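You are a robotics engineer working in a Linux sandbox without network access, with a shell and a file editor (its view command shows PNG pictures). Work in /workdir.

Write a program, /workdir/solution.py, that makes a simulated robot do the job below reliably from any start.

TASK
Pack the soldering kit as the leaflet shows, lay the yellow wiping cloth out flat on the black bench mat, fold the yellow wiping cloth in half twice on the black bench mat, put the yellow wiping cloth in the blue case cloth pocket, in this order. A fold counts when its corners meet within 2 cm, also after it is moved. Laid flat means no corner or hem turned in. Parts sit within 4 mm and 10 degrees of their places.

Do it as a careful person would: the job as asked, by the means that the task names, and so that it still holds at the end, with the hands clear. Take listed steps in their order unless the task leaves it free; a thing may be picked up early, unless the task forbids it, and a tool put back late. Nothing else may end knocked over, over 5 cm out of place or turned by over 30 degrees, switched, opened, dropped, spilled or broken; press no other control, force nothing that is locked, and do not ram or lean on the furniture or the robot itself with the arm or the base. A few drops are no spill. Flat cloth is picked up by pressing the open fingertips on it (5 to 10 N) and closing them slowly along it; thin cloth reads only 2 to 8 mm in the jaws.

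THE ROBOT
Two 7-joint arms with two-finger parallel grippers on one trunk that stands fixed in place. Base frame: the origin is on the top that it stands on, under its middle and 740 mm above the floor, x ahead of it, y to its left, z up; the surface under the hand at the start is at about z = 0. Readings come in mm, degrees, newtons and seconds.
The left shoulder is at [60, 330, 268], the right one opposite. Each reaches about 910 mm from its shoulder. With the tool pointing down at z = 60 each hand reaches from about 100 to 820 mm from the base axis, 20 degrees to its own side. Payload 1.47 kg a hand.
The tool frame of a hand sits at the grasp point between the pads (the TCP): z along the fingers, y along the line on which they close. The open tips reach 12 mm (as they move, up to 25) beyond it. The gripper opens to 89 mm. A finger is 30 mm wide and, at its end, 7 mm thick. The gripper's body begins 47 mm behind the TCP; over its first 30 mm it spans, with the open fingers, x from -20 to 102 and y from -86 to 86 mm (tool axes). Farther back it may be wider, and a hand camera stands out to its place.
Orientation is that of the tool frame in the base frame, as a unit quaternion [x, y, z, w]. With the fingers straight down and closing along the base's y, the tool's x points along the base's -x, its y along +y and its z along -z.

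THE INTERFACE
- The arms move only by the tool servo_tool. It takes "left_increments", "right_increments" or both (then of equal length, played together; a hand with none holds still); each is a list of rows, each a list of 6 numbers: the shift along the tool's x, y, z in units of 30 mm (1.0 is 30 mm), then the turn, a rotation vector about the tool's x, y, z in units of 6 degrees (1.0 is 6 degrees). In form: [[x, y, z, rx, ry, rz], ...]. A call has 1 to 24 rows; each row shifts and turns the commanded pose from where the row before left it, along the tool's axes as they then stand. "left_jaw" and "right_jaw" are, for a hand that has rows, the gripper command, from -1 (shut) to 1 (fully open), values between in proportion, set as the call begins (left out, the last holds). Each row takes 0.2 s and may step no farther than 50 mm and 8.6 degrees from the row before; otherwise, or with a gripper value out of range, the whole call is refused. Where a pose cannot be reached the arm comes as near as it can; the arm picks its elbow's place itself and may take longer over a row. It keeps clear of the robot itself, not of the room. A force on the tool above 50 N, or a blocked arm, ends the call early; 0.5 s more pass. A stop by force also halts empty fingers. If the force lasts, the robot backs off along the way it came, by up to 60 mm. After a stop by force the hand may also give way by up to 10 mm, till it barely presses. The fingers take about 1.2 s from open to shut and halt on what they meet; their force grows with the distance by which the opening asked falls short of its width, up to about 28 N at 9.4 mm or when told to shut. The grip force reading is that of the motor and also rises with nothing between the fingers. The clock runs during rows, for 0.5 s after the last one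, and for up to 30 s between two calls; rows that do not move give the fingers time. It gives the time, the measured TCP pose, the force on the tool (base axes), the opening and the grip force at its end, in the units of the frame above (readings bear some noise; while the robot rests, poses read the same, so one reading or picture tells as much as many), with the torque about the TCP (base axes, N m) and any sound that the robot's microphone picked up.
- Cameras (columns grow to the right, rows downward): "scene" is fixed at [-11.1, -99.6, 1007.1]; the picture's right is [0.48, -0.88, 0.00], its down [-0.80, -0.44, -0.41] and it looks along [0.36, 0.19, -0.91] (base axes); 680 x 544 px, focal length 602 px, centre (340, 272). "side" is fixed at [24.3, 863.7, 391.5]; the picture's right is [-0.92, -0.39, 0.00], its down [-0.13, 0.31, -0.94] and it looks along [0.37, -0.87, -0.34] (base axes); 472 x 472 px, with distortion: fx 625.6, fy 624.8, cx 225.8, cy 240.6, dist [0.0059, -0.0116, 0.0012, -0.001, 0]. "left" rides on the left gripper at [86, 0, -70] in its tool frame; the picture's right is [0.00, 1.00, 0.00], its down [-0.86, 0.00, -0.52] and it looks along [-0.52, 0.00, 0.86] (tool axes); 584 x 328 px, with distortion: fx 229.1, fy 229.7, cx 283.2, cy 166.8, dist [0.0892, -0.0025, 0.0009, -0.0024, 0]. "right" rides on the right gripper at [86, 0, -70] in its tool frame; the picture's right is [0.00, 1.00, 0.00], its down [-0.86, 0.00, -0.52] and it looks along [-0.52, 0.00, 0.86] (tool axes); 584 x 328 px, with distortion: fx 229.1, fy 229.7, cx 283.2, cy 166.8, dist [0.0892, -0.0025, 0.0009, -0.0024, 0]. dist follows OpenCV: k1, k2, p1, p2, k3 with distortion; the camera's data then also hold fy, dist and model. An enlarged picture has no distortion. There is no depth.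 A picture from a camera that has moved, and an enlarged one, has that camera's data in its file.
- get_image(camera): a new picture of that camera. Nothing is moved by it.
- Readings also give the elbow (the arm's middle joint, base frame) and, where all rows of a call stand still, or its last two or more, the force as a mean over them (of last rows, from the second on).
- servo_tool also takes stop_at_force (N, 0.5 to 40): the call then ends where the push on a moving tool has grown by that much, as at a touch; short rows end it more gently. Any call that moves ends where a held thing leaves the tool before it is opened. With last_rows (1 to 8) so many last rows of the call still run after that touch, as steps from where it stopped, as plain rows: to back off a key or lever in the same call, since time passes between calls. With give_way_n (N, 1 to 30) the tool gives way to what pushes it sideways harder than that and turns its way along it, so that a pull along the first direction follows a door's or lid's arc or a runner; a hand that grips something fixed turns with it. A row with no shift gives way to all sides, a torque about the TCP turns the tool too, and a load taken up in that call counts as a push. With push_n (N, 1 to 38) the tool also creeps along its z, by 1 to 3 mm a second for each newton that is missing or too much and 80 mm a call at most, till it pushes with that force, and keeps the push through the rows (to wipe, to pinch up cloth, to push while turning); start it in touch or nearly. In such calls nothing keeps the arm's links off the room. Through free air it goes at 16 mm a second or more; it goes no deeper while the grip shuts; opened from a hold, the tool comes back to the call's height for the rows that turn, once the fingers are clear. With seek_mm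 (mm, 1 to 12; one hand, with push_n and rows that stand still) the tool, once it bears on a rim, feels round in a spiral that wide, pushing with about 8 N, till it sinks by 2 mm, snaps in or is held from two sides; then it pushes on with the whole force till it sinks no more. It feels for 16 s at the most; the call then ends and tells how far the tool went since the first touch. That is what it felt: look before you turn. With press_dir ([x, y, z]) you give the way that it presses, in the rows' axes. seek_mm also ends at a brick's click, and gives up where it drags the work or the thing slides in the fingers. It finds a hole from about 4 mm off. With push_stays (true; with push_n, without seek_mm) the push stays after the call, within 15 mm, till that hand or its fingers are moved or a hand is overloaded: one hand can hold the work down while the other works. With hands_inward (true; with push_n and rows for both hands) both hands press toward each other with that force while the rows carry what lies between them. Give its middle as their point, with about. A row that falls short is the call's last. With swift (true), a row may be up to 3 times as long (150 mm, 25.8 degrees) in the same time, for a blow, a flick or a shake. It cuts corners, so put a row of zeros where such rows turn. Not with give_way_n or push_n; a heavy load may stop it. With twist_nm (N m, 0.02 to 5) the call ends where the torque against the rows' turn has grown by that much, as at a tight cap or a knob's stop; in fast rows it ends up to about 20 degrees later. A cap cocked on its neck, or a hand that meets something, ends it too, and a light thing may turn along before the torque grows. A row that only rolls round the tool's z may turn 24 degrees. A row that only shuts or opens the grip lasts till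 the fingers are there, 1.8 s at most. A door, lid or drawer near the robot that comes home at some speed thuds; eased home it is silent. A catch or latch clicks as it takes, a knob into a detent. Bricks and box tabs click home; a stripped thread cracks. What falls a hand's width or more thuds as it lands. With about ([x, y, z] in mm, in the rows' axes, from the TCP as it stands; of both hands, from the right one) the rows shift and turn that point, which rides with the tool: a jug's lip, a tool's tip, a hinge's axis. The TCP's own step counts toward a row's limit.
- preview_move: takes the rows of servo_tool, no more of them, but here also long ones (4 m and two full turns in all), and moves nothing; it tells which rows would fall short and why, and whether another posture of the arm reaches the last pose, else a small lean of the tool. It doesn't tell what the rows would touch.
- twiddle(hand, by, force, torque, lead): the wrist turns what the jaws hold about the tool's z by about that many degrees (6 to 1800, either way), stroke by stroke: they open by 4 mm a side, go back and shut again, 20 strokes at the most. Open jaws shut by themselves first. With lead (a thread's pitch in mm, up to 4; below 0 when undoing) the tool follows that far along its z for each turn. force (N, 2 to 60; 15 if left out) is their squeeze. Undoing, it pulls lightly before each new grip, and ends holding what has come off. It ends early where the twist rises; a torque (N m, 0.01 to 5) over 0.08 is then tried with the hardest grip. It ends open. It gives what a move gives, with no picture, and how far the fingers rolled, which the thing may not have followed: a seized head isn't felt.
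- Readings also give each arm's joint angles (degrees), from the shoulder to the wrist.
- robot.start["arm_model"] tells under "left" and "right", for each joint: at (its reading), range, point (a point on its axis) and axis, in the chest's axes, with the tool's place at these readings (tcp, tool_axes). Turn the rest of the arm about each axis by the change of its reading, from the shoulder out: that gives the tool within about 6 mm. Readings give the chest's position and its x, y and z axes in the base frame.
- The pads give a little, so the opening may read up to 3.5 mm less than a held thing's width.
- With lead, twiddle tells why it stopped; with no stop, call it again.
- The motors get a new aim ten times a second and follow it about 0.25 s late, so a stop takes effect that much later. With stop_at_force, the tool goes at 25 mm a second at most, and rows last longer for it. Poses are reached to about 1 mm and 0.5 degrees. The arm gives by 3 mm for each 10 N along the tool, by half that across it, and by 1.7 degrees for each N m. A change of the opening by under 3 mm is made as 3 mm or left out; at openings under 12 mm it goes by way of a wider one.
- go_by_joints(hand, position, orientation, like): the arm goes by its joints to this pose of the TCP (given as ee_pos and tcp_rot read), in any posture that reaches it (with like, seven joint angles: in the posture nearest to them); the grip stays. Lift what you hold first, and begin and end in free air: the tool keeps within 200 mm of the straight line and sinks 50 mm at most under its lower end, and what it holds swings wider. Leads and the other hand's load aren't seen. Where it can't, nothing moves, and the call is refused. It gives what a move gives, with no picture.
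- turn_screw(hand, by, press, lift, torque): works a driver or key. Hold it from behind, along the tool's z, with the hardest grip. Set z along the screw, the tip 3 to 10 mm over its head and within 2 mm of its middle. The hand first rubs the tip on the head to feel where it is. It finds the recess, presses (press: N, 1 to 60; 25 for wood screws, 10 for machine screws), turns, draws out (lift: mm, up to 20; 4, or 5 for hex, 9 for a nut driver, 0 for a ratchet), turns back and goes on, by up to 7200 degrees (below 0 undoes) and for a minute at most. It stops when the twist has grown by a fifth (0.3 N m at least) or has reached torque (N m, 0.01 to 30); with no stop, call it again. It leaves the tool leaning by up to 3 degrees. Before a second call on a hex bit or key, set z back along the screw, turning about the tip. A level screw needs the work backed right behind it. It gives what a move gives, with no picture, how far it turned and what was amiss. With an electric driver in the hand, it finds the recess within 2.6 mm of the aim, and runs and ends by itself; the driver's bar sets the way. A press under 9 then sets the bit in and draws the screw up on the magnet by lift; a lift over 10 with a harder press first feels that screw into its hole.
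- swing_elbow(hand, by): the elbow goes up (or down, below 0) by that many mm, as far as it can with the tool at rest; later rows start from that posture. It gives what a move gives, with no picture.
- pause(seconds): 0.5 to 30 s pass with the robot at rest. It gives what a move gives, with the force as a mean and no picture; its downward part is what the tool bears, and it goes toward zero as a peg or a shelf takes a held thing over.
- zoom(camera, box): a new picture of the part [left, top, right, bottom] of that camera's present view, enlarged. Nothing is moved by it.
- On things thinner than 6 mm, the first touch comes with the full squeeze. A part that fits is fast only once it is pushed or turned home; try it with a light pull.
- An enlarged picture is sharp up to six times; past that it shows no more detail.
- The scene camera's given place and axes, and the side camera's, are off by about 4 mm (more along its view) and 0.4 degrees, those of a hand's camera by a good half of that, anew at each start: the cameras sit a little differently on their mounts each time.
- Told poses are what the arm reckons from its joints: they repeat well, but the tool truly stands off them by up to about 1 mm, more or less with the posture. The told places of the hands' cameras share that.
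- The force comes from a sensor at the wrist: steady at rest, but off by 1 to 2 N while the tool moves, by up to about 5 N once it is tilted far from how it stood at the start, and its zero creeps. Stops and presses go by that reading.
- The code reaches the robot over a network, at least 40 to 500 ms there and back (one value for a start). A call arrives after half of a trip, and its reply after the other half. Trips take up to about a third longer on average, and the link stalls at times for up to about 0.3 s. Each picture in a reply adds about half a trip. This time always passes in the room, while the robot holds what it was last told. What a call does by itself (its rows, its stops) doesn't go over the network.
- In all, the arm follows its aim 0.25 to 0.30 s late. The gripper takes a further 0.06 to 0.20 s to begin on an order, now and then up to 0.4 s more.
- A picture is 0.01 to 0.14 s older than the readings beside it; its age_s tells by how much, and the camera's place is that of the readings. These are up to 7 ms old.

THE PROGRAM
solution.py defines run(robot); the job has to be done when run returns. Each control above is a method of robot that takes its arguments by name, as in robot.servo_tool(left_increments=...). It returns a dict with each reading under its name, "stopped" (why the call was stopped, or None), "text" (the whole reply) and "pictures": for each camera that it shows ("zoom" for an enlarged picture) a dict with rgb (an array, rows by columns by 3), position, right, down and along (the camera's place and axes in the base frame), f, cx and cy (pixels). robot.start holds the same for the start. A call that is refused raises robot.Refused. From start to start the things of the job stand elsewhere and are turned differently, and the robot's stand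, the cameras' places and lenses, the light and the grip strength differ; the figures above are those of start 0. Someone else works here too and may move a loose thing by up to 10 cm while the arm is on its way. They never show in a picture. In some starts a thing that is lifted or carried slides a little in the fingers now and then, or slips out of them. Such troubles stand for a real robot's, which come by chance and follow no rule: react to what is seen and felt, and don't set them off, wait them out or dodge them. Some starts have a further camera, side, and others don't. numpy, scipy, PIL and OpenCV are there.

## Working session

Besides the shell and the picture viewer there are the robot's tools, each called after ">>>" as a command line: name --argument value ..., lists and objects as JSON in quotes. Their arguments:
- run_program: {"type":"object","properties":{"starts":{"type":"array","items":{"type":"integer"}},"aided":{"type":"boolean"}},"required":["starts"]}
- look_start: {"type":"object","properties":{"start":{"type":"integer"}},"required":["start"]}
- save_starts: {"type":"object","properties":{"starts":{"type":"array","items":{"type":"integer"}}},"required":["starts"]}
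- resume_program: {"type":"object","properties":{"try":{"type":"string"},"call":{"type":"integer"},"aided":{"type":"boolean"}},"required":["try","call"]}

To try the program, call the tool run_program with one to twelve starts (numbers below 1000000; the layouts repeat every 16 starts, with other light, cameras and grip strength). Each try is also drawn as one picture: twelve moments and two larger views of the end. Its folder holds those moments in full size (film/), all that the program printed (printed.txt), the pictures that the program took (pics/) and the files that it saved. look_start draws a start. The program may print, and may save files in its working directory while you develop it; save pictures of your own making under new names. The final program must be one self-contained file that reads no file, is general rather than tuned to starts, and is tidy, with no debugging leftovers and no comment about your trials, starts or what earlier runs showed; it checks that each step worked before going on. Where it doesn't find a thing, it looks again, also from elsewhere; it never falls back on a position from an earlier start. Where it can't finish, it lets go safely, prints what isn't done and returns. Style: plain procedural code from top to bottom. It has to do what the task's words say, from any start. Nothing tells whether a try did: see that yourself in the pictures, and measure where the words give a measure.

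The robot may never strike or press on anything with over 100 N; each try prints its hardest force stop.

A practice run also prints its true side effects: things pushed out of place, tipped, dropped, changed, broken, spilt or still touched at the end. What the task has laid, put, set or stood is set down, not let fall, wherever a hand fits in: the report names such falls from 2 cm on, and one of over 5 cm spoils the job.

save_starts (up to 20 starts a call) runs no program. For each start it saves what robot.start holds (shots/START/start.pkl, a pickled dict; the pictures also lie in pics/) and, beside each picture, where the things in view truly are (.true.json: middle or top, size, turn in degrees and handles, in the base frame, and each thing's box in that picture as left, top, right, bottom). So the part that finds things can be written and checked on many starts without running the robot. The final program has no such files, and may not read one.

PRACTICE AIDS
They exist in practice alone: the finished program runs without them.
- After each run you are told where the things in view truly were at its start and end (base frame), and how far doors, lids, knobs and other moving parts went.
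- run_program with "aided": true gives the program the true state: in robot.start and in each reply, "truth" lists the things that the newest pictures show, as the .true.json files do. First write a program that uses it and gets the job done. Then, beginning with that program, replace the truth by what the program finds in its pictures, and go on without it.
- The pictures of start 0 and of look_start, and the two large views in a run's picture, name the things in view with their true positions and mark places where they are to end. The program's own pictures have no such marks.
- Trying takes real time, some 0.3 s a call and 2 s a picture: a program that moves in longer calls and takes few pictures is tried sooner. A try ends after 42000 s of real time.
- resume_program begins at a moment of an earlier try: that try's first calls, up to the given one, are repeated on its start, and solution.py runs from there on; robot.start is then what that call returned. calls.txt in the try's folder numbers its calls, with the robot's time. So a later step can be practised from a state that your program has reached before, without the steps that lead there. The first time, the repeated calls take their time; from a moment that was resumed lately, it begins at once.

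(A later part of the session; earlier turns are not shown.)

```bash
cd /workdir; cat src/d_motion.py src/e_look.py
```

```text
# ---------------------------------------------------------------- moving the hands

HANDS = ('left', 'right')
SIDE = {'left': 1, 'right': -1}
DOWN = np.diag([-1.0, 1, -1])
FULL_OPENING = 89
FINGER_HALF = 15
WRIST = 267
REACH = 730
REST_JOINTS = [33, -42, -52, 112, -32, 96, -163]
UP = np.array([0, 0, 1.0, 0, 0, 0])


class Unfinished(Exception):
    """A step can't be done; the text tells what is left."""


def other(hand):
    return 'right' if hand == 'left' else 'left'


def pose_of(stance):
    x, y, z, yaw, tilt, roll = stance
    return frame((x, y, z), turn('ZXY', (yaw, roll, tilt)) @ DOWN)


def stance_of(pose, hand):
    """The stance for a tool pose, with the yaw within the range of that hand's wrist."""
    (_, xy, _), (_, yy, _), (zx, zy, zz) = pose[:3, :3] @ DOWN
    yaw, tilt, roll = np.degrees(np.arctan2([-xy, -zx, zy], [yy, zz, math.hypot(zx, zz)]))
    yaw = SIDE[hand] * ((SIDE[hand] * yaw + 70) % 360 - 70)
    return np.r_[pose[:3, 3], yaw, tilt, roll]


def tool(job, hand):
    reading = job['reading']
    return frame(reading[hand + '_ee_pos'], Rotation.from_quat(reading[hand + '_tcp_rot']).as_matrix())


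def stance(job, hand):
    return stance_of(tool(job, hand), hand)


def opening(job, hand):
    return job['reading'][hand + '_opening']


def tip_reach(width):
    """How far the fingertips reach beyond the TCP at an opening."""
    return math.sqrt(55 ** 2 - (width / 2 - 9) ** 2) - 30


def rows_through(stances):
    poses = [pose_of(each) for each in stances]
    steps = [np.linalg.inv(a) @ b for a, b in zip(poses, poses[1:])]
    return [[*map(float, step[:3, 3] / 30), *map(float, Rotation.from_matrix(step[:3, :3]).as_rotvec(degrees=True) / 6)]
            for step in steps]


def follow(job, paths, **options):
    """Plays each hand's stances, one a row. Returns why it was stopped, or None."""
    rows = {hand: rows_through([stance(job, hand), *path]) for hand, path in paths.items()}
    for first in range(0, max(map(len, rows.values())), 24):
        calls = {hand + '_increments': each[first:first + 24] for hand, each in rows.items()}
        job['reading'] = job['robot'].servo_tool(**calls, **options)
        if job['reading']['stopped']:
            return job['reading']['stopped']
    return None


def move(job, goals, speed=150, **options):
    """Takes each hand straight to its stance, easing in and out."""
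    starts = {hand: stance(job, hand) for hand in goals}
    spans = [np.abs(goals[hand] - starts[hand]) for hand in goals]
    count = math.ceil(max(max(np.linalg.norm(span[:3]) / (speed * .2), span[3:].sum() / 6.5) for span in spans) + .01)
    if 'stop_at_force' in options or count < 3:
        shares = np.arange(1, count + 1) / count
    else:
        pace = np.r_[.3, .7, np.ones(count - 2), .7, .3]
        shares = np.cumsum(pace) / pace.sum()
    return follow(job, {hand: starts[hand] + np.outer(shares, goals[hand] - starts[hand]) for hand in goals}, **options)


def jaws(hands, width):
    """The options of a call that send these hands' fingers to an opening."""
    return {hand + '_jaw': float(np.clip(2 * width / FULL_OPENING - 1, -1, 1)) for hand in hands}


def hold_still(job, hands, rows, **options):
    job['reading'] = job['robot'].servo_tool(**{hand + '_increments': [[0.0] * 6] * rows for hand in hands}, **options)


def set_jaws(job, hands, width):
    hold_still(job, hands, 1, **jaws(hands, width))


def raised(hand, each, lift):
    """A stance lifted, and drawn toward the shoulder if the arm would be too short for it."""
    way = stretch(hand, each)
    return each + np.r_[-unit(way) * max(0, np.linalg.norm(way) - REACH + .45 * lift), lift, 0, 0, 0]


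def lift_off(job, hands):
    move(job, {hand: raised(hand, stance(job, hand), 140) for hand in hands}, 180)


def hindrance(job, hand, stances):
    """None if the arm can follow these stances from where it is, else 'end' or 'way'."""
    path = [stance(job, hand)]
    for goal in stances:
        count = math.ceil(np.abs(goal - path[-1])[3:].sum() / 70 + .01)
        path += list(np.linspace(path[-1], goal, count + 1)[1:])
    try:
        text = job['robot'].preview_move(**{hand + '_increments': rows_through(path)[:24]})['text']
    except job['robot'].Refused:
        return 'way'
    if 'fall short' not in text:
        return None
    log('   cannot', hand, [list(map(int, each)) for each in stances[-2:]], text[:200])
    return 'end' if 'no clear posture' in text else 'way'


def first_in_reach(job, hand, ways, before=(), after=()):
    """The first of these ways that the arm can follow, or None."""
    for way in ways:
        reason = hindrance(job, hand, [*before, *way, *after])
        if reason != 'way':
            return None if reason else way
    return None


# ---------------------------------------------------------------- keeping clear

def hand_boxes(width):
    """The gripper, its camera and the wrist as (low, high) corners in the tool frame."""
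    half, tip = width / 2, tip_reach(width)
    fingers = [[(-FINGER_HALF, half, tip - 25), (FINGER_HALF, half + 9, tip)],
               [(-FINGER_HALF, half, tip - 48), (FINGER_HALF, half + 15, tip - 25)],
               [(-FINGER_HALF, half, -85), (FINGER_HALF, half + 41, tip - 48)]]
    mirrored = [[(low[0], -high[1], low[2]), (high[0], -low[1], high[2])] for low, high in fingers]
    body = [[(-20, -55, -80), (20, 55, -47)], [(-38, -58, -150), (38, 58, -80)], [(-55, -55, -300), (55, 55, -150)],
            [(68, -18, -100), (102, 18, -50)], [(30, -10, -135), (80, 10, -80)]]
    return np.array(fingers + mirrored + body, float)


def box_corners(boxes):
    return np.array([lattice(*box.T) for box in boxes])


def surface(name):
    """Points all over a part, in its own frame."""
    x, y, z = PARTS[name]['size']
    heights = np.linspace(0, z, int(z // 10) + 2)
    if is_round(name):
        return np.vstack([lathe(*[(h, x / 2) for h in heights])[::2], lathe((z, x / 5))[::8]])
    return lattice(np.linspace(-x / 2, x / 2, 5), np.linspace(-y / 2, y / 2, 10), heights)


def case_surface():
    points = lattice(np.linspace(-CASE_HALF[0], CASE_HALF[0], 37), np.linspace(-CASE_HALF[1], CASE_HALF[1], 23), [0])
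    points[:, 2] = case_height(points)
    return points


def case_height(points):
    """The height of the case's foam, walls or pocket floor at places in its own frame."""
    x, y = points[..., 0], points[..., 1]
    pocket = (x > HIGH_FOAM_X[1] + 4) & (x < CASE_HALF[0] - CASE_WALL) & (np.abs(y) < CASE_HALF[1] - CASE_WALL)
    return np.select([pocket, x > HIGH_FOAM_X[0] - 4], [CASE_FLOOR, CASE_RIM], LOW_FOAM + CASE_RIM - HIGH_FOAM)


def leaflet_surface():
    """The space of the leaflet, which leans back from the mat's far edge, in the mat's frame."""
    points = lattice([0], np.arange(-230, 221, 15), np.arange(0, 271, 15))
    points[:, 0] = MAT_HALF[0] + 5 + .48 * points[:, 2]
    return points


def obstacles(job, but=None):
    clouds = [job['cloth']]
    if job['case'] is not None:
        clouds += [apply(job['case'], case_surface()), apply(job['mat'], leaflet_surface())]
    return np.vstack(clouds + [apply(pose, surface(name)) for name, pose in job['parts'].items() if name != but])


def gap(pose, boxes, points):
    """The least distance of boxes that ride with the tool from the points and the bench."""
    local = (points - pose[:3, 3]) @ pose[:3, :3]
    local = local[(np.abs(local - [0, 0, -100]) < [150, 130, 240]).all(1)]
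    outside = np.maximum(np.maximum(boxes[:, :1] - local, local - boxes[:, 1:]), 0)
    middles, halves = boxes.mean(1), np.ptp(boxes, axis=1) / 2
    lowest = (apply(pose, middles)[:, 2] - halves @ np.abs(pose[2, :3])).min() - MAT_TOP
    return min(np.linalg.norm(outside, axis=2).min(initial=50), lowest)


def route(start, goal, boxes, points, via=None):
    """The lowest clear way up, across and down from one stance to another."""
    for height in np.arange(max(start[2], goal[2]), 400, 12):
        corners = [np.r_[each[:2], height, each[3:]] for each in (start, goal)]
        if via is not None:
            corners.insert(1, np.r_[via, height, (start[3:] + goal[3:]) / 2])
        legs = [np.linspace(a, b, int(np.abs(b - a).sum() / 25) + 2) for a, b in zip(corners, corners[1:])]
        if all(gap(pose_of(each), boxes, points) > 12 for each in np.vstack(legs)):
            break
    return corners + [goal]


def stretch(hand, place):
    """The way from a hand's shoulder to a place, seen from above."""
    return np.asarray(place)[:2] - [60, 330 * SIDE[hand]]


def wrist_way(hand, each):
    return stretch(hand, apply(pose_of(each), [0, 0, -WRIST]))


def round_shoulder(hand, start, goal):
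    """A via that keeps the wrist off its own shoulder, or None if the straight way does."""
    shares = np.linspace(0, 1, 11)[:, None]
    ways = np.array([wrist_way(hand, each) for each in start + shares * (goal - start)])
    radii = np.linalg.norm(ways, axis=1)
    if radii.min() > min(215, radii[0] - 8, radii[-1] - 8):
        return None
    return (start[:2] + goal[:2]) / 2 + unit(ways[5]) * max(250 - radii[5], 20)


def routes(hand, start, goal, boxes, points, vias=()):
    """Routes in order of preference: low and short ones first, then ones that bend away from the arm's foot."""
    def cost(way):
        return way[0][2] + .2 * np.linalg.norm(np.diff(np.array(way)[:, :2], axis=0), axis=1).sum()
    ways = [route(start, goal, boxes, points, via) for via in (round_shoulder(hand, start, goal), *vias)]
    ways = [way for way in ways if way is ways[0] or all(round_shoulder(hand, *leg) is None for leg in zip(way, way[1:]))]
    yield from sorted(ways, key=cost)[:2]
    middle = (start[:2] + goal[:2]) / 2
    for shift in ((70, -30), (130, -90)):
        yield route(start, goal, boxes, points, middle + np.array(shift) * [1, SIDE[hand]])


def arrived(job, goals, within=5):
    return all(np.abs(stance(job, hand) - goal).max() < within for hand, goal in goals.items())


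def settle(job, goals):
    """Makes up for what the arms gave way by, if nothing pushes on them now. Returns whether the hands are there."""
    free = all(np.linalg.norm(job['reading'][hand + '_force']) < 5 for hand in goals)
    if free and not arrived(job, goals) and all(np.abs(stance(job, hand) - goal).max() < 16 for hand, goal in goals.items()):
        move(job, goals)
    return arrived(job, goals)


def go_along(job, hand, stances, speed=200):
    """Returns whether the hand got to each of the stances in turn."""
    for goal in stances:
        if np.abs(goal - stance(job, hand)).max() > 2:
            if move(job, {hand: goal}, speed) or not settle(job, {hand: goal}):
                log('  OFF', job['reading']['stopped'], stance(job, hand), goal)
                return False
    return True


def travel(job, hand, goal):
    """Takes an empty hand to a stance by a clear route. Returns whether it got there."""
    goal = np.array(goal, float)
    ways = routes(hand, stance(job, hand), goal, hand_boxes(opening(job, hand)), obstacles(job))
    return go_along(job, hand, next(ways))


def parking(hand):
    return np.array([330, 590 * SIDE[hand], 370, 30 * SIDE[hand], 0, 0], float)


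def park(job, hands=HANDS):
    """Raises the hands and takes them out to the sides, clear of the work and of the cameras."""
    for hand in hands:
        here = stance(job, hand)
        if here[2] < 250:
            travel(job, hand, np.r_[np.clip(here[0], 300, 400), SIDE[hand] * max(SIDE[hand] * here[1], -230), 260, here[3], 0, 0])
    goals = {hand: parking(hand) for hand in hands if np.abs(stance(job, hand) - parking(hand)).max() > 10}
    if goals:
        move(job, goals, 220)
    for hand in hands:
        if np.abs(np.subtract(job['reading'][hand + '_joint angles'], REST_JOINTS)).max() > 15:
            rest = pose_of(parking(hand))
            log('  rewinding', hand, job['reading'][hand + '_joint angles'])
            try:
                job['reading'] = job['robot'].go_by_joints(
                    hand=hand, position=rest[:3, 3].tolist(), like=REST_JOINTS,
                    orientation=Rotation.from_matrix(rest[:3, :3]).as_quat().tolist())
            except job['robot'].Refused as refusal:
                log('  refused', refusal)
                continue

# ---------------------------------------------------------------- looking

def take(job, camera, around=None):
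    """A new view from a camera, enlarged around some points if they are given."""
    if around is None:
        picture = job['robot'].get_image(camera=camera)['pictures'][camera]
    else:
        whole = job['cameras'][camera]
        mounted = tool(job, camera) @ whole['pose'] if camera in HANDS else whole['pose']
        pixels, size = project(whole, around, mounted), np.array(whole['rgb'].shape[1::-1])
        half = np.minimum(max(*(np.ptp(pixels, axis=0) / size), 1 / 6), 1) * size / 2
        middle = np.clip((pixels.min(0) + pixels.max(0)) / 2, half, size - half)
        box = [int(value) for value in np.r_[middle - half, middle + half]]
        picture = job['robot'].zoom(camera=camera, box=box)['pictures']['zoom']
    return prepare(picture, job['gains'][camera], job['mounts'][camera])


def hiding(job, hand=None):
    """The solids that may hide some of the case: the parts and a looking hand's fingers."""
    solids = [apply(pose, hull_of(name)) for name, pose in job['parts'].items()]
    if hand in HANDS:
        solids += list(apply(tool(job, hand), box_corners(hand_boxes(opening(job, hand))[:6])))
    return solids


def view_stance(hand, place, yaw, height):
    """A stance from which the hand's camera looks down on a place."""
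    back = turn('z', yaw) @ [.4 * (height + 70) - 86, 0, 0]
    return np.r_[place[:2] - back[:2], height, yaw, 0, 0]


def survey_case(job):
    """Finds the case and the mat, and with the case sets the cameras' errors right."""
    park(job)
    case = mat = None, 0
    for hand, y in ((None, 0), ('left', 300), ('left', 0), ('right', -300)):
        if hand:
            move(job, {hand: np.array([270, y, 380, 0, 0, 0.0])})
        view = take(job, hand or 'scene')
        park(job)
        case = surer(case, find_case(view))
        mat = surer(mat, find_mat(view, case[0])) if case[1] else mat
        if min(case[1], mat[1]) > .35:
            break
    if min(case[1], mat[1]) < .25:
        raise Unfinished('the case or the mat was not found')
    job['case'], job['mat'] = case[0], mat[0]

    foam = job['case'] @ frame((-80, 0, 0))
    views = []
    for yaw in (180, 90, 0):
        travel(job, 'left', view_stance('left', np.maximum(foam[:3, 3], [285, -np.inf, 0]), yaw, 175))
        views.append(take(job, 'left', block_around(foam, (105, 115), HIGH_FOAM)))
    guess = find_case(views[-1])[0]
    job['case'], mount, support = snap(views, case_edges(), guess, (20, 20, 0, 0, 0, 5), 10, (2, 2, 2, .2, .2, .2))
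    if support < .6:
        raise Unfinished('the case could not be measured')
    job['mounts']['left'] = mount
    park(job)
    calibrate(job, 'scene', (4, 4, 6, .4, .4, .4))
    travel(job, 'right', (*apply(job['case'], (-50, -150, 170)), -90, 45, 0))
    calibrate(job, 'right', (2, 2, 2, .2, .2, .2))


def calibrate(job, camera, freedom):
    view = take(job, camera, block_around(job['case'] @ frame((-70, 0, 0)), (115, 115), HIGH_FOAM))
    for reach in (20, 30, 12, 45):
        _, mount, support = snap([view], case_edges(hiding(job, camera)), job['case'], (0,) * 6, reach, freedom)
        log('calibrate', camera, support, mount[:3, 3])
        if support > .6:
            job['mounts'][camera] = job['mounts'][camera] @ mount
            return


def survey_mat(job):
    """Measures the cleared mat from close by, and with it sets the scene camera's error right once more."""
    park(job, ['right'])
    views, edges = [], mat_edges(job['case'])
    for y, yaw in ((-70, 0), (130, 90), (30, 180)):
        travel(job, 'left', view_stance('left', apply(job['mat'], (0, y, 0)), yaw, 250))
        views.append(take(job, 'left', block_around(job['mat'], np.add(MAT_HALF, 20), MAT_TOP)))
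    mat, _, support = snap(views, edges, job['mat'], (10, 10, 0, 0, 0, 2), 12, (1, 1, 1, .2, .2, .2))
    park(job)
    view = take(job, 'scene', block_around(job['mat'], np.add(MAT_HALF, 40), MAT_TOP))
    _, mount, agreement = snap([view], edges, mat, (0,) * 6, 12, (4, 4, 6, .4, .4, .4))
    log('mat', job['mat'][:2, 3], mat[:2, 3], heading(mat), support, agreement)
    if min(support, agreement) > .4:
        job['mat'], job['mounts']['scene'] = mat, job['mounts']['scene'] @ mount


def loose(job):
    return [name for name in PARTS if name not in job['packed']]


def resting_places(job, name):
    """Where a loose part may be: on or near the mat, after a fall also on the case, but not in another part."""
    places = lattice(*[np.arange(c, c + s, 3.0) for c, s in zip(BENCH_CORNER, BENCH_SIZE)], [MAT_TOP])
    x, y, _ = apply(np.linalg.inv(job['mat']), places).T
    possible = (x > -MAT_HALF[0] - 120) & (x < MAT_HALF[0] + 30) & (np.abs(y) < MAT_HALF[1] + 120)
    local = apply(np.linalg.inv(job['case']), places)
    on_case = (np.abs(local[:, :2]) < CASE_HALF).all(1)
    places[on_case, 2] = case_height(local[on_case]) - 2
    places = places[np.where(on_case, name in job['dropped'], possible)]
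    for each, pose in job['parts'].items():
        if each != name:
            for point in apply(pose, lattice([0], [0], np.linspace(10, PARTS[each]['size'][2] - 10, 8))):
                places = places[np.linalg.norm(places[:, :2] - point[:2], axis=1) > 15]
    return places


def track(job, view, name, least=.45):
    """Updates a part's pose from a view. Returns whether the view shows the part."""
    known = job['parts'].get(name)
    shown = known is not None and in_view(view, project(view, known[:3, 3]))
    found = refit(view, name, known, 5) if shown else (None, 0)
    if found[1] < (.9 if name in job['dropped'] else .6):
        places = resting_places(job, name)
        found = surer(found, find_part(view, name, places))
        if name in job['dropped'] or is_round(name) and found[1] < .3:
            found = surer(found, find_part(view, name, places, tipped=True))
    if .2 < found[1] < .6:
        pose, sure = refit(view, name, found[0], 5, uneven=True)
        found = surer(found, (pose, sure - .1))
    if found[1] > least:
        job['parts'][name] = head_first(view, name, found[0])
    return found[1] > least


def track_case(job, view, camera):
    """The case's pose as a view shows it, or None. A case that has shifted is noted, with what it holds."""
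    edges = case_edges(hiding(job, camera))
    case, _, support = snap([view], edges, job['case'], (4, 4, 1.5, .2, .2, 1), 5)
    if support < .45 and camera == 'scene':
        case, support = find_case(view, hiding(job))
    log('  case', support, case[:3, 3] - job['case'][:3, 3])
    if support < .45:
        return None
    if np.linalg.norm((case - job['case'])[:2, 3]) > 3.5:
        job['case'] = frame((*case[:2, 3], 0), turn('z', heading(case)))
        job['parts'].update({name: seat(name, job['case']) for name in job['packed']})
    return case


def lookouts(job):
    """Views of the mat and of the case from the hands' cameras, taken one by one as they are asked for."""
    for hand, base, place, yaw in (('left', 'mat', (-70, 30), 90), ('right', 'mat', (-70, -60), -90),
                                   ('left', 'mat', (0, 0), 0), ('left', 'case', (0, 0), 90)):
        park(job, [other(hand)])
        travel(job, hand, view_stance(hand, apply(job[base], (*place, 0)), yaw, 230))
        yield take(job, hand)


def survey_parts(job, names):
    """Finds the named parts, from the scene camera or else from the hands' cameras. Returns the missing ones."""
    park(job)
    track_case(job, take(job, 'scene', block_around(job['case'], np.add(CASE_HALF, 100), 60)), 'scene')
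    view = take(job, 'scene', block_around(job['mat'] @ frame((-20, 0, 0)), np.add(MAT_HALF, 30), 60))
    job['mat'] = surer((job['mat'], .3), find_mat(view, job['case']))[0]
    cloth = bench_map(view, mask(view, 'yellow'), BENCH_CORNER, tuple(BENCH_SIZE // 8), 8, 10) > .5
    cells = np.argwhere(cv2.morphologyEx(cloth.astype(np.uint8), cv2.MORPH_OPEN, np.ones((9, 9))))
    job['cloth'] = np.c_[cells * 8 + BENCH_CORNER, np.full(len(cells), 12)]
    missing = [name for name in names if not track(job, view, name)]
    for view in lookouts(job) if missing else ():
        missing = [name for name in missing if not track(job, view, name)]
        if not missing:
            break
    return missing
```

```bash
cd /workdir; cat src/f_pack.py src/y_run.py src/z_dev.py
```

```text
# ---------------------------------------------------------------- taking a part from one place to another

HOVER = 60
GRIP_MARGIN = 14
RELEASE_MARGIN = 7


def grips(name, lying, tips):
    """The ways to hold a part down to a height on it: the tool's pose in the part's frame, the width and a cost."""
    x, y, _ = PARTS[name]['size']
    if lying:
        choices = [(0, tilt, y, abs(tilt - 67) / 5) for tilt in (67, 75)]
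    elif is_round(name):
        choices = [(0, tilt, x, abs(tilt) / 4) for tilt in (0, 12, 28)]
    else:
        choices = [(90, tilt, x, abs(tilt) / 10) for tilt in (0, 20, -20)] + [(0, tilt, y, 5) for tilt in (0, 25)]
    return [(grip_at(name, yaw, tilt, width, tips - 2 * bool(tilt and not lying)), width, cost)
            for yaw, tilt, width, cost in choices]


def grip_at(name, yaw, tilt, width, tips):
    tip, sine, cosine = tip_reach(width), math.sin(math.radians(abs(tilt))), math.cos(math.radians(tilt))
    back = (tip - 9) * sine
    if tilt > 45:
        back = max(back, tip * sine + FINGER_HALF * cosine - (PARTS[name]['size'][0] / 2 - 2))
    height = tips + tip * cosine + FINGER_HALF * sine
    return pose_of((*(turn('z', yaw) @ [back * np.sign(tilt), 0, height]), yaw, tilt, 0))


def top_grips(name):
    """The ways to hold a lying part from straight above, across it or by its ends."""
    _, y, z = PARTS[name]['size']
    heights = (45, 17) if is_brush(name) else (z / 2,)
    return [(frame((0, 0, height), turn('x', spin + skew)) @ grip_at(name, 0, 90, width, -FINGER_HALF), width,
             abs(skew) / 2 + (heights[0] - height) / 10) for height in heights
            for spin, width in ((0, y), (180, y), (90, z), (270, z)) for skew in (0, 15, -15) if width < 80]


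def alike(name, pose):
    """The poses in which an upright part looks the same."""
    spins = [0] if is_lying(pose) else range(0, 360, 15 if is_round(name) else 180)
    return [pose @ frame(rotation=turn('z', spin)) for spin in spins]


def with_part(name, grip, width):
    """The hand's boxes and one around the part that it holds."""
    points = apply(np.linalg.inv(grip), hull_of(name))
    return np.concatenate([hand_boxes(width), [[points.min(0), points.max(0)]]])


def arm_cost(hand, goal):
    """How awkward a stance is for the arm."""
    yaw, radius = SIDE[hand] * goal[3], np.linalg.norm(wrist_way(hand, goal))
    if not -25 < yaw < 250:
        return math.inf
    return max(0, 10 - yaw) / 15 + max(0, yaw - 110) / 60 + max(0, radius - 640) / 12 + max(0, 190 - radius) / 25


def roomy(poses, grip, width, points):
    """Those of a part's poses that leave room for the hand, each with a cost for how little."""
    boxes = hand_boxes(min(width, FULL_OPENING))
    rooms = [min(gap(frame((0, 0, lift)) @ pose @ grip, boxes, points) for lift in (8, 35)) for pose in poses]
    return [(pose, 12 * max(0, 1 - room / 12) ** 2) for pose, room in zip(poses, rooms) if room > 1.5]


def plan_transfer(job, name, targets, holds, rim, limit):
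    """Chooses a hand, a hold and routes that take a part to one of the targets, over a rim of some height."""
    part = levelled(name, job['parts'][name])
    points = obstacles(job, but=name)
    options = []
    for grip, width, grip_cost in holds:
        starts = roomy(alike(name, part), grip, width + GRIP_MARGIN, points)
        ends = roomy(targets, grip, width + RELEASE_MARGIN, points[points[:, 2] > rim])
        for hand, (start, start_cost), (target, end_cost) in itertools.product(HANDS, starts, ends):
            pick, place = stance_of(start @ grip, hand), stance_of(target @ grip, hand)
            cost = (grip_cost + start_cost + end_cost + arm_cost(hand, pick) + arm_cost(hand, place)
                    + abs(pick[3] - place[3]) / 150 + (stance(job, hand)[2] > 350)
                    + 4 * sum(np.abs(pick - failed).max() < 20 for failed in job['failed picks']))
            if place[4] > 45:
                cost += 4 * (1 + pose_of(place)[1, 2] * SIDE[hand])
            options.append(dict(cost=cost, hand=hand, grip=grip, width=width, pick=pick, place=place, target=target,
                                rise=rim - apply(target, hull_of(name))[:, 2].min() + 14))
    options = sorted((plan for plan in options if plan['cost'] < limit), key=lambda plan: plan['cost'])
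    for hand in dict.fromkeys(plan['hand'] for plan in options):
        park(job, [other(hand)])
        plan = first_workable(job, name, [plan for plan in options if plan['hand'] == hand])
        if plan:
            log(name, hand, round(plan['cost'], 1), plan['pick'], plan['place'], [round(way[2]) for way in plan['carry']])
            return plan
    log('NO WAY', name, len(options))
    return None


def first_workable(job, name, options):
    """The first of one hand's options that its arm can carry out, with its routes."""
    approaches, beyond = {}, set()
    vias = apply(job['case'], [(x, -CASE_HALF[1] - 45, 0) for x in (-140, 60)])[:, :2]
    for plan in options:
        hand, pick, place = plan['hand'], plan['pick'], plan['place']
        start, end = [tuple(np.round(each)) for each in (pick, place)]
        if end in beyond or len(beyond) + len(approaches) > 12:
            continue
        if start not in approaches:
            boxes = hand_boxes(min(plan['width'] + GRIP_MARGIN, FULL_OPENING))
            ways = routes(hand, stance(job, hand), pick + HOVER * UP, boxes, obstacles(job))
            approaches[start] = first_in_reach(job, hand, ways, after=[pick])
        if approaches[start]:
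            boxes = with_part(name, plan['grip'], plan['width'])
            ways = routes(hand, pick, place + plan['rise'] * UP, boxes, obstacles(job, but=name), vias)
            carry = first_in_reach(job, hand, ways, [*approaches[start], pick], [place])
            if carry:
                return {**plan, 'approach': approaches[start], 'carry': carry}
            beyond.add(end)
    return None


def close_view(job, hand, name, pose):
    size = np.array(PARTS[name]['size'])
    return take(job, hand, block_around(pose, size[:2] / 2 + 14, size[2]))


def holds(job, plan):
    return -8 < opening(job, plan['hand']) - plan['width'] < 3


def pick_up(job, name, plan):
    """Goes to the part, looks at it once more and grips it. Returns whether it is held."""
    hand, width = plan['hand'], plan['width']
    spread = min(width + GRIP_MARGIN, FULL_OPENING)
    set_jaws(job, [hand], spread)
    if not go_along(job, hand, plan['approach']):
        return False
    view = take(job, hand)
    if not track(job, view, name):
        survey_parts(job, loose(job))
        return False
    for each in loose(job):
        if each != name:
            track(job, view, each, least=.65)
    part = min(alike(name, levelled(name, job['parts'][name])),
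               key=lambda pose: np.abs(pose @ plan['grip'] - pose_of(plan['pick']))[:3, :3].sum())
    pick = stance_of(part @ plan['grip'], hand)
    room = gap(pose_of(pick + 8 * UP), hand_boxes(spread), obstacles(job, but=name))
    if np.abs(pick - plan['pick']).max() > 15 or room < .5 or not go_along(job, hand, [pick + (HOVER - 5) * UP]):
        return False
    stopped = move(job, {hand: pick}, stop_at_force=6)
    there, sure = refit(close_view(job, hand, name, part), name, part, 5)
    log('  before grip', bool(stopped), sure, (there - part)[:3, 3])
    if not stopped and arrived(job, {hand: pick}) and sure > .2 and np.linalg.norm((there - part)[:3, 3]) < 4:
        set_jaws(job, [hand], width - 11)
        if holds(job, plan):
            part[:2, 3] = (tool(job, hand) @ np.linalg.inv(plan['grip']))[:2, 3]
            fitted, sure = refit(close_view(job, hand, name, part), name, part, 2.5)
            log('  gripped', sure, np.linalg.inv(part)[:3] @ fitted[:, 3], opening(job, hand))
            plan['rest'] = fitted if sure > .3 else part
            plan['grip'] = np.linalg.inv(plan['rest']) @ tool(job, hand)
            return True
        set_jaws(job, [hand], spread)
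    move(job, {hand: pick + HOVER * UP})
    return False


def fetch(job, name, plan):
    """Picks a part up and carries it over its target. Returns whether it is held there."""
    hand = plan['hand']
    if not pick_up(job, name, plan):
        log('  not picked', job['reading']['stopped'], opening(job, hand))
        job['failed picks'].append(plan['pick'])
        return False
    lifted = stance(job, hand)
    lifted[2] = plan['carry'][0][2]
    if go_along(job, hand, [lifted, *plan['carry'][1:]], 150) and holds(job, plan):
        return True
    give_up(job, name, plan)
    return False


def let_go(job, hands):
    """Lowers whatever these hands still hold till it rests, and opens them."""
    for hand in hands:
        if opening(job, hand) > 1.2 and job['reading'][hand + '_grasp_force'] > 8:
            here = stance(job, hand)
            move(job, {hand: here + (25 - here[2]) * UP}, stop_at_force=4)
            set_jaws(job, [hand], opening(job, hand) + GRIP_MARGIN)
            lift_off(job, [hand])


def give_up(job, name, plan):
    """Sets a part back where it was taken from or else down where it is, and looks where one that has fallen lies."""
    hand = plan['hand']
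    log('LOST', name, opening(job, hand), stance(job, hand))
    job['failed picks'].append(plan['pick'])
    if holds(job, plan):
        above = stance_of(plan['rest'] @ plan['grip'], hand) + 25 * UP
        boxes = with_part(name, plan['grip'], plan['width'])
        way = first_in_reach(job, hand, routes(hand, stance(job, hand), above, boxes, obstacles(job, but=name)))
        if way and go_along(job, hand, way, 150):
            return set_down(job, name, plan, plan['rest'])
    let_go(job, [hand])
    job['dropped'].add(name)
    survey_parts(job, loose(job))


def creep(job, hand, goal, force):
    """Goes slowly to a stance, till the hand meets something."""
    here = stance(job, hand)
    count = math.ceil(np.linalg.norm((goal - here)[:3]) / 2 + .01)
    return follow(job, {hand: np.linspace(here, goal, count + 1)[1:]}, stop_at_force=force)


def set_down(job, name, plan, pose):
    hand = plan['hand']
    creep(job, hand, stance_of(pose @ plan['grip'], hand) - 6 * UP, 4)
    let_part_go(job, name, plan, pose)


def let_part_go(job, name, plan, pose):
    """Opens the fingers a little and draws them off a part that rests in this pose."""
    hand = plan['hand']
    set_jaws(job, [hand], plan['width'] + RELEASE_MARGIN)
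    job['parts'][name] = pose
    here = stance(job, hand)
    if here[4] > 45:
        away = np.r_[-45 * tool(job, hand)[:3, 2], 0, 0, 0]
    else:
        away = (apply(pose, hull_of(name))[:, 2].max() + 15 - here[2] + tip_reach(plan['width'])) * UP
    move(job, {hand: here + away}, 100)


def free_poses(job, name, rotations):
    """The poses of a part on the mat, in these rotations, that keep it farthest from other things."""
    spots = apply(job['mat'], lattice(range(-60, 61, 15), range(-90, 121, 15), [MAT_TOP]))
    poses = np.array([frame(spot) @ resting(name, rotation) for spot in spots for rotation in rotations])
    axes = poses[:, None, :2, 3] + np.linspace(0, PARTS[name]['size'][2], 5)[:, None] * poses[:, None, :2, 2]
    rooms = KDTree(obstacles(job, but=name)[:, :2]).query(axes)[0].min(1)
    return [poses[best] for best in np.argsort(-rooms)[:24] if rooms[best] > rooms.max() - 10]


def shift(job, name):
    """Moves a part to a free place on the mat. Returns whether there is a way.

    One that has tipped over is stood up there, or else laid down so that the hand has room for that.
    """
    lying, ways = is_lying(job['parts'][name]), []
    if not is_brush(name):
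        tips = max(PARTS[name]['size'][2] / 2 - 20, 1) if lying else PARTS[name]['tips']
        ways.append((grips(name, lying, tips), [turn('z', each) for each in range(0, 360, 15)]))
    if lying:
        ways.append((top_grips(name), [turn('ZY', (each, 90)) for each in (120, 150, 180)]))
    for choices, rotations in ways:
        targets = [levelled(name, pose) for pose in free_poses(job, name, rotations)]
        plan = plan_transfer(job, name, targets, choices, MAT_TOP, math.inf)
        if plan:
            if fetch(job, name, plan):
                set_down(job, name, plan, plan['target'])
            return True
    return False


# ---------------------------------------------------------------- packing the kit

# For each try at a recess: which of the grips that the picture allows to go by, and the offsets to feel at.
PROBES = ((0, [(0, 0), (1.6, 0), (-1.6, 0)]), (1, [(0, 0), (0, 1.5), (0, -1.5)]), (0, [(0, 0), (3.2, 0), (-3.2, 0)]))


def measure_in_hand(job, name, plan):
    """The tool's pose in the held part's frame if the part has stayed put, and if it has slid; the likelier first."""
    hand, grip = plan['hand'], plan['grip']
    expected = tool(job, hand) @ np.linalg.inv(grip)
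    view = close_view(job, hand, name, expected)
    across = unit(grip[:3, 1] * [1, 1, 0])
    pads = frame(apply(grip, (0, 0, 8)), np.column_stack([np.cross(across, [0, 0, 1]), across, [0, 0, 1]]))
    sideways, highest = (np.arange(-6, 6.1), 7) if is_brush(name) else ([-.5, 0, .5], 2)
    slides = lattice(sideways, [-.6, 0, .6], np.arange(-11, highest + .1), [0], np.arange(-8, 8.1), [0])
    poses = expected @ pads @ nudge(slides) @ np.linalg.inv(pads)
    matches, sizes = outline_match(view, name, expected, poses), np.abs(slides) @ [1.5, 0, .5, 0, 1, 0]
    merits = matches - .03 * np.sqrt(sizes + 1)
    stayed, slid = np.where(sizes < 1.6, merits, -1).argmax(), merits.argmax()
    log('  in hand', matches[stayed], slides[stayed][[0, 2, 4]], matches[slid], slides[slid][[0, 2, 4]])
    order = [slid, stayed] if matches[slid] > matches[stayed] + .075 else [stayed, slid]
    return np.linalg.inv(poses[order]) @ tool(job, hand)


def lower_in(job, hand, goal, depth, offsets):
    """Feels for the recess at these offsets from a stance that lies depth below its rim, and goes in."""
    for offset in offsets:
        aim = goal + np.r_[turn('z', goal[3])[:2, :2] @ offset, 0, 0, 0, 0]
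        if move(job, {hand: aim + (depth + 5) * UP}, 60) or not arrived(job, {hand: aim + (depth + 5) * UP}):
            return False
        if not creep(job, hand, aim + max(depth - 6, 0) * UP, 3):
            stopped = move(job, {hand: aim}, stop_at_force=7)
            log('  lowered', offset, bool(stopped), stance(job, hand) - aim)
            if stance(job, hand)[2] < aim[2] + depth / 4:
                return True
        log('  rim', offset, stance(job, hand) - aim - depth * UP, job['reading'][hand + '_force'], job['reading'][hand + '_ft_torque'])
        move(job, {hand: np.r_[stance(job, hand)[:2], aim[2] + depth + 5, aim[3:]]}, 60)
    return False


def put_in(job, name, plan):
    """Lines the held part up with its recess, lowers it and lets go. Returns whether it went in."""
    hand = plan['hand']
    target = np.linalg.inv(plan['case']) @ plan['target']
    for choice, offsets in PROBES:
        grip = measure_in_hand(job, name, plan)[choice]
        job['parts'][name] = tool(job, hand) @ np.linalg.inv(grip)
        case = track_case(job, take(job, hand), hand)
        case = job['case'] if case is None else case
        goal = stance_of(case @ target @ grip, hand)
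        tips = apply(pose_of(goal), box_corners(hand_boxes(plan['width'] + RELEASE_MARGIN)[[0, 3]]))[..., 2].min()
        short = max(0, foam_top(name) + case[2, 3] + 3 - tips)
        above = np.r_[goal[:2], stance(job, hand)[2], goal[3:]]
        if hindrance(job, hand, [above, goal + short * UP]):
            job['reading'] = job['robot'].swing_elbow(hand=hand, by=-70)
            log('  swung', job['reading'][hand + '_elbow'])
        went_in = lower_in(job, hand, goal + short * UP, foam_top(name) - CASE_FLOOR - short, offsets)
        if not holds(job, plan):
            break
        if went_in:
            let_part_go(job, name, plan, seat(name, job['case']))
            return True
        move(job, {hand: above})
    return False


def sits(job, view, name):
    """Whether a view shows the part in its recess."""
    target = seat(name, job['case'])
    pose, _, support = snap([view], part_edges(name), target, (2, 2, 2, 2, 2, 0), 3.5)
    log('  seated', support, np.linalg.inv(target)[:3] @ pose @ [0, 0, 20, 1], likeness(view, name, pose[None])[0])
    return support > .2 and np.linalg.norm(apply(pose, (0, 0, 20)) - apply(target, (0, 0, 20))) < 8


def is_packed(job, name, hand):
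    """Looks at a part that was let go in its recess, if need be a second time from above."""
    if sits(job, take(job, hand), name):
        return True
    park(job)
    return sits(job, take(job, 'scene', block_around(job['parts'][name], (60, 60), 120)), name)


def neighbours(job, name):
    """The loose parts that are close enough to a part to be in the hand's way, the nearest first."""
    own = KDTree(apply(job['parts'][name], surface(name)))
    gaps = {each: own.query(apply(job['parts'][each], surface(each)))[0].min()
            for each in loose(job) if each != name and each in job['parts']}
    return [each for each in sorted(gaps, key=gaps.get) if gaps[each] < 80]


def pack_part(job, name):
    job['failed picks'], shifted = [], []
    for attempt in range(14):
        if name not in job['parts'] and survey_parts(job, [name]):
            continue
        lying, plan = is_lying(job['parts'][name]), None
        if lying == is_brush(name):
            targets = alike(name, seat(name, job['case']))
            plan = plan_transfer(job, name, targets, grips(name, lying, PARTS[name]['tips']), foam_top(name), 15 + attempt)
        if plan is None:
            movable = sorted((name, *neighbours(job, name)), key=shifted.count)
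            shifted.append(next((each for each in movable if shift(job, each)), None))
            if shifted[-1] is None:
                survey_parts(job, loose(job))
            continue
        plan['case'] = job['case']
        if not fetch(job, name, plan):
            continue
        if not put_in(job, name, plan):
            give_up(job, name, plan)
            survey_parts(job, [name])
        elif is_packed(job, name, plan['hand']):
            job['packed'].append(name)
            return
        else:
            job['dropped'].add(name)
            del job['parts'][name]
    raise Unfinished(f'the {name} is not packed')


def pack_kit(job):
    survey_case(job)
    log('case', job['case'][:3, 3], heading(job['case']), [m[:3, 3] for m in job['mounts'].values()])
    log('missing', survey_parts(job, list(PARTS)))
    for name in PARTS:
        pack_part(job, name)


# ---------------------------------------------------------------- the job

def begin(robot):
    """What the program knows, as it stands at the start."""
    job = dict(robot=robot, reading=robot.start, gains={}, mounts={}, cameras={}, parts={}, packed=[], dropped=set(),
               cloth=np.empty((0, 3)), case=None, mat=None)
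    for camera in ('scene', *HANDS):
        picture = robot.start['pictures'][camera]
        job['gains'][camera], job['mounts'][camera] = white_gains(picture['rgb']), np.eye(4)
        whole = job['cameras'][camera] = prepare(picture, job['gains'][camera], np.eye(4))
        if camera in HANDS:
            whole['pose'] = np.linalg.inv(tool(job, camera)) @ whole['pose']
    return job


def run(robot):
    job = begin(robot)
    try:
        pack_kit(job)
        park(job)
        pickle.dump({k: v for k, v in job.items() if k != 'robot'}, open('job.pkl', 'wb')); log('PACKED')
        fold_and_stow(job)
        log('DONE')
    except (Unfinished, robot.Refused) as problem:
        print('Not done:', problem); log('NOT DONE', problem)
        let_go(job, HANDS)
    park(job)


import pickle, traceback, time, os
np.set_printoptions(precision=1, suppress=True, linewidth=200)
_T0 = time.time()
_STATE = {}
def log(*a):
    with open('log.txt', 'a') as f:
        print('[%4d %5.1f #%d]' % (time.time() - _T0, _STATE.get('time', 0), _STATE.get('n', 0)), *[round(x, 2) if isinstance(x, float) else x for x in a], file=f)
def start_number():
    return int(os.getcwd().split('start')[-1].split('_')[0].split('/')[0])
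class Spy:
    def __init__(self, robot):
        self.robot, self.start, self.Refused = robot, robot.start, robot.Refused
    def __getattr__(self, name):
        def call(**k):
            t = time.time()
            _STATE['n'] = _STATE.get('n', 0) + 1
            r = getattr(self.robot, name)(**k)
            _STATE['last'] = r
            _STATE['time'] = r.get('time', _STATE.get('time', 0))
            with open('spy.txt', 'a') as f:
                print('#%d %s real %.1f sim %.1f' % (_STATE['n'], name, time.time() - t, _STATE['time']), {a: (len(b) if 'incr' in a else b) for a, b in k.items()},
                      r['text'].replace('\n', ' | ') if name not in ('get_image', 'zoom') else '', file=f)
            if r.get('truth'):
                with open('truth.txt', 'a') as f:
                    print(_STATE['n'], repr([(t['name'], t.get('centre', t.get('top')), t.get('yaw'), t.get('tilt'), t.get('own_corners')) for t in r['truth']]), file=f)
            return r
        return call
_run = run
V = dict(soft=0, pre=0, beyond=1, lean=0, stroke=20, low=14, irons=(), off4=0, push4=8, shift=12, more=0, lead=30, H0=30, along2=82, short=4, dx=2, pinned=0, push=15, mid=0, reach1=35, reach2=40, jam=7, reach4=42, along4=58, insets=(60, 18), H=62, ease=0, jam4=14, S4=10)
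def run(robot):
    k = start_number() // 16
    V.update(VARIANTS[k % len(VARIANTS)]); log('V', V)
    try: _run(Spy(robot))
    except Exception: log(traceback.format_exc())
VARIANTS = [{}]
def truth_cloth(job, camera=None):
    r = job['robot'].get_image(camera=camera) if camera else _STATE.get('last', {})
    for t in r.get('truth') or []:
        if t['name'] == 'yellow wiping cloth':
            c = np.array(t['own_corners']) - [*job['mat'][:2, 3], 0]
            return 'T %s %s' % (c.round().astype(int).tolist(), t.get('lies_open'))
    return ''
```

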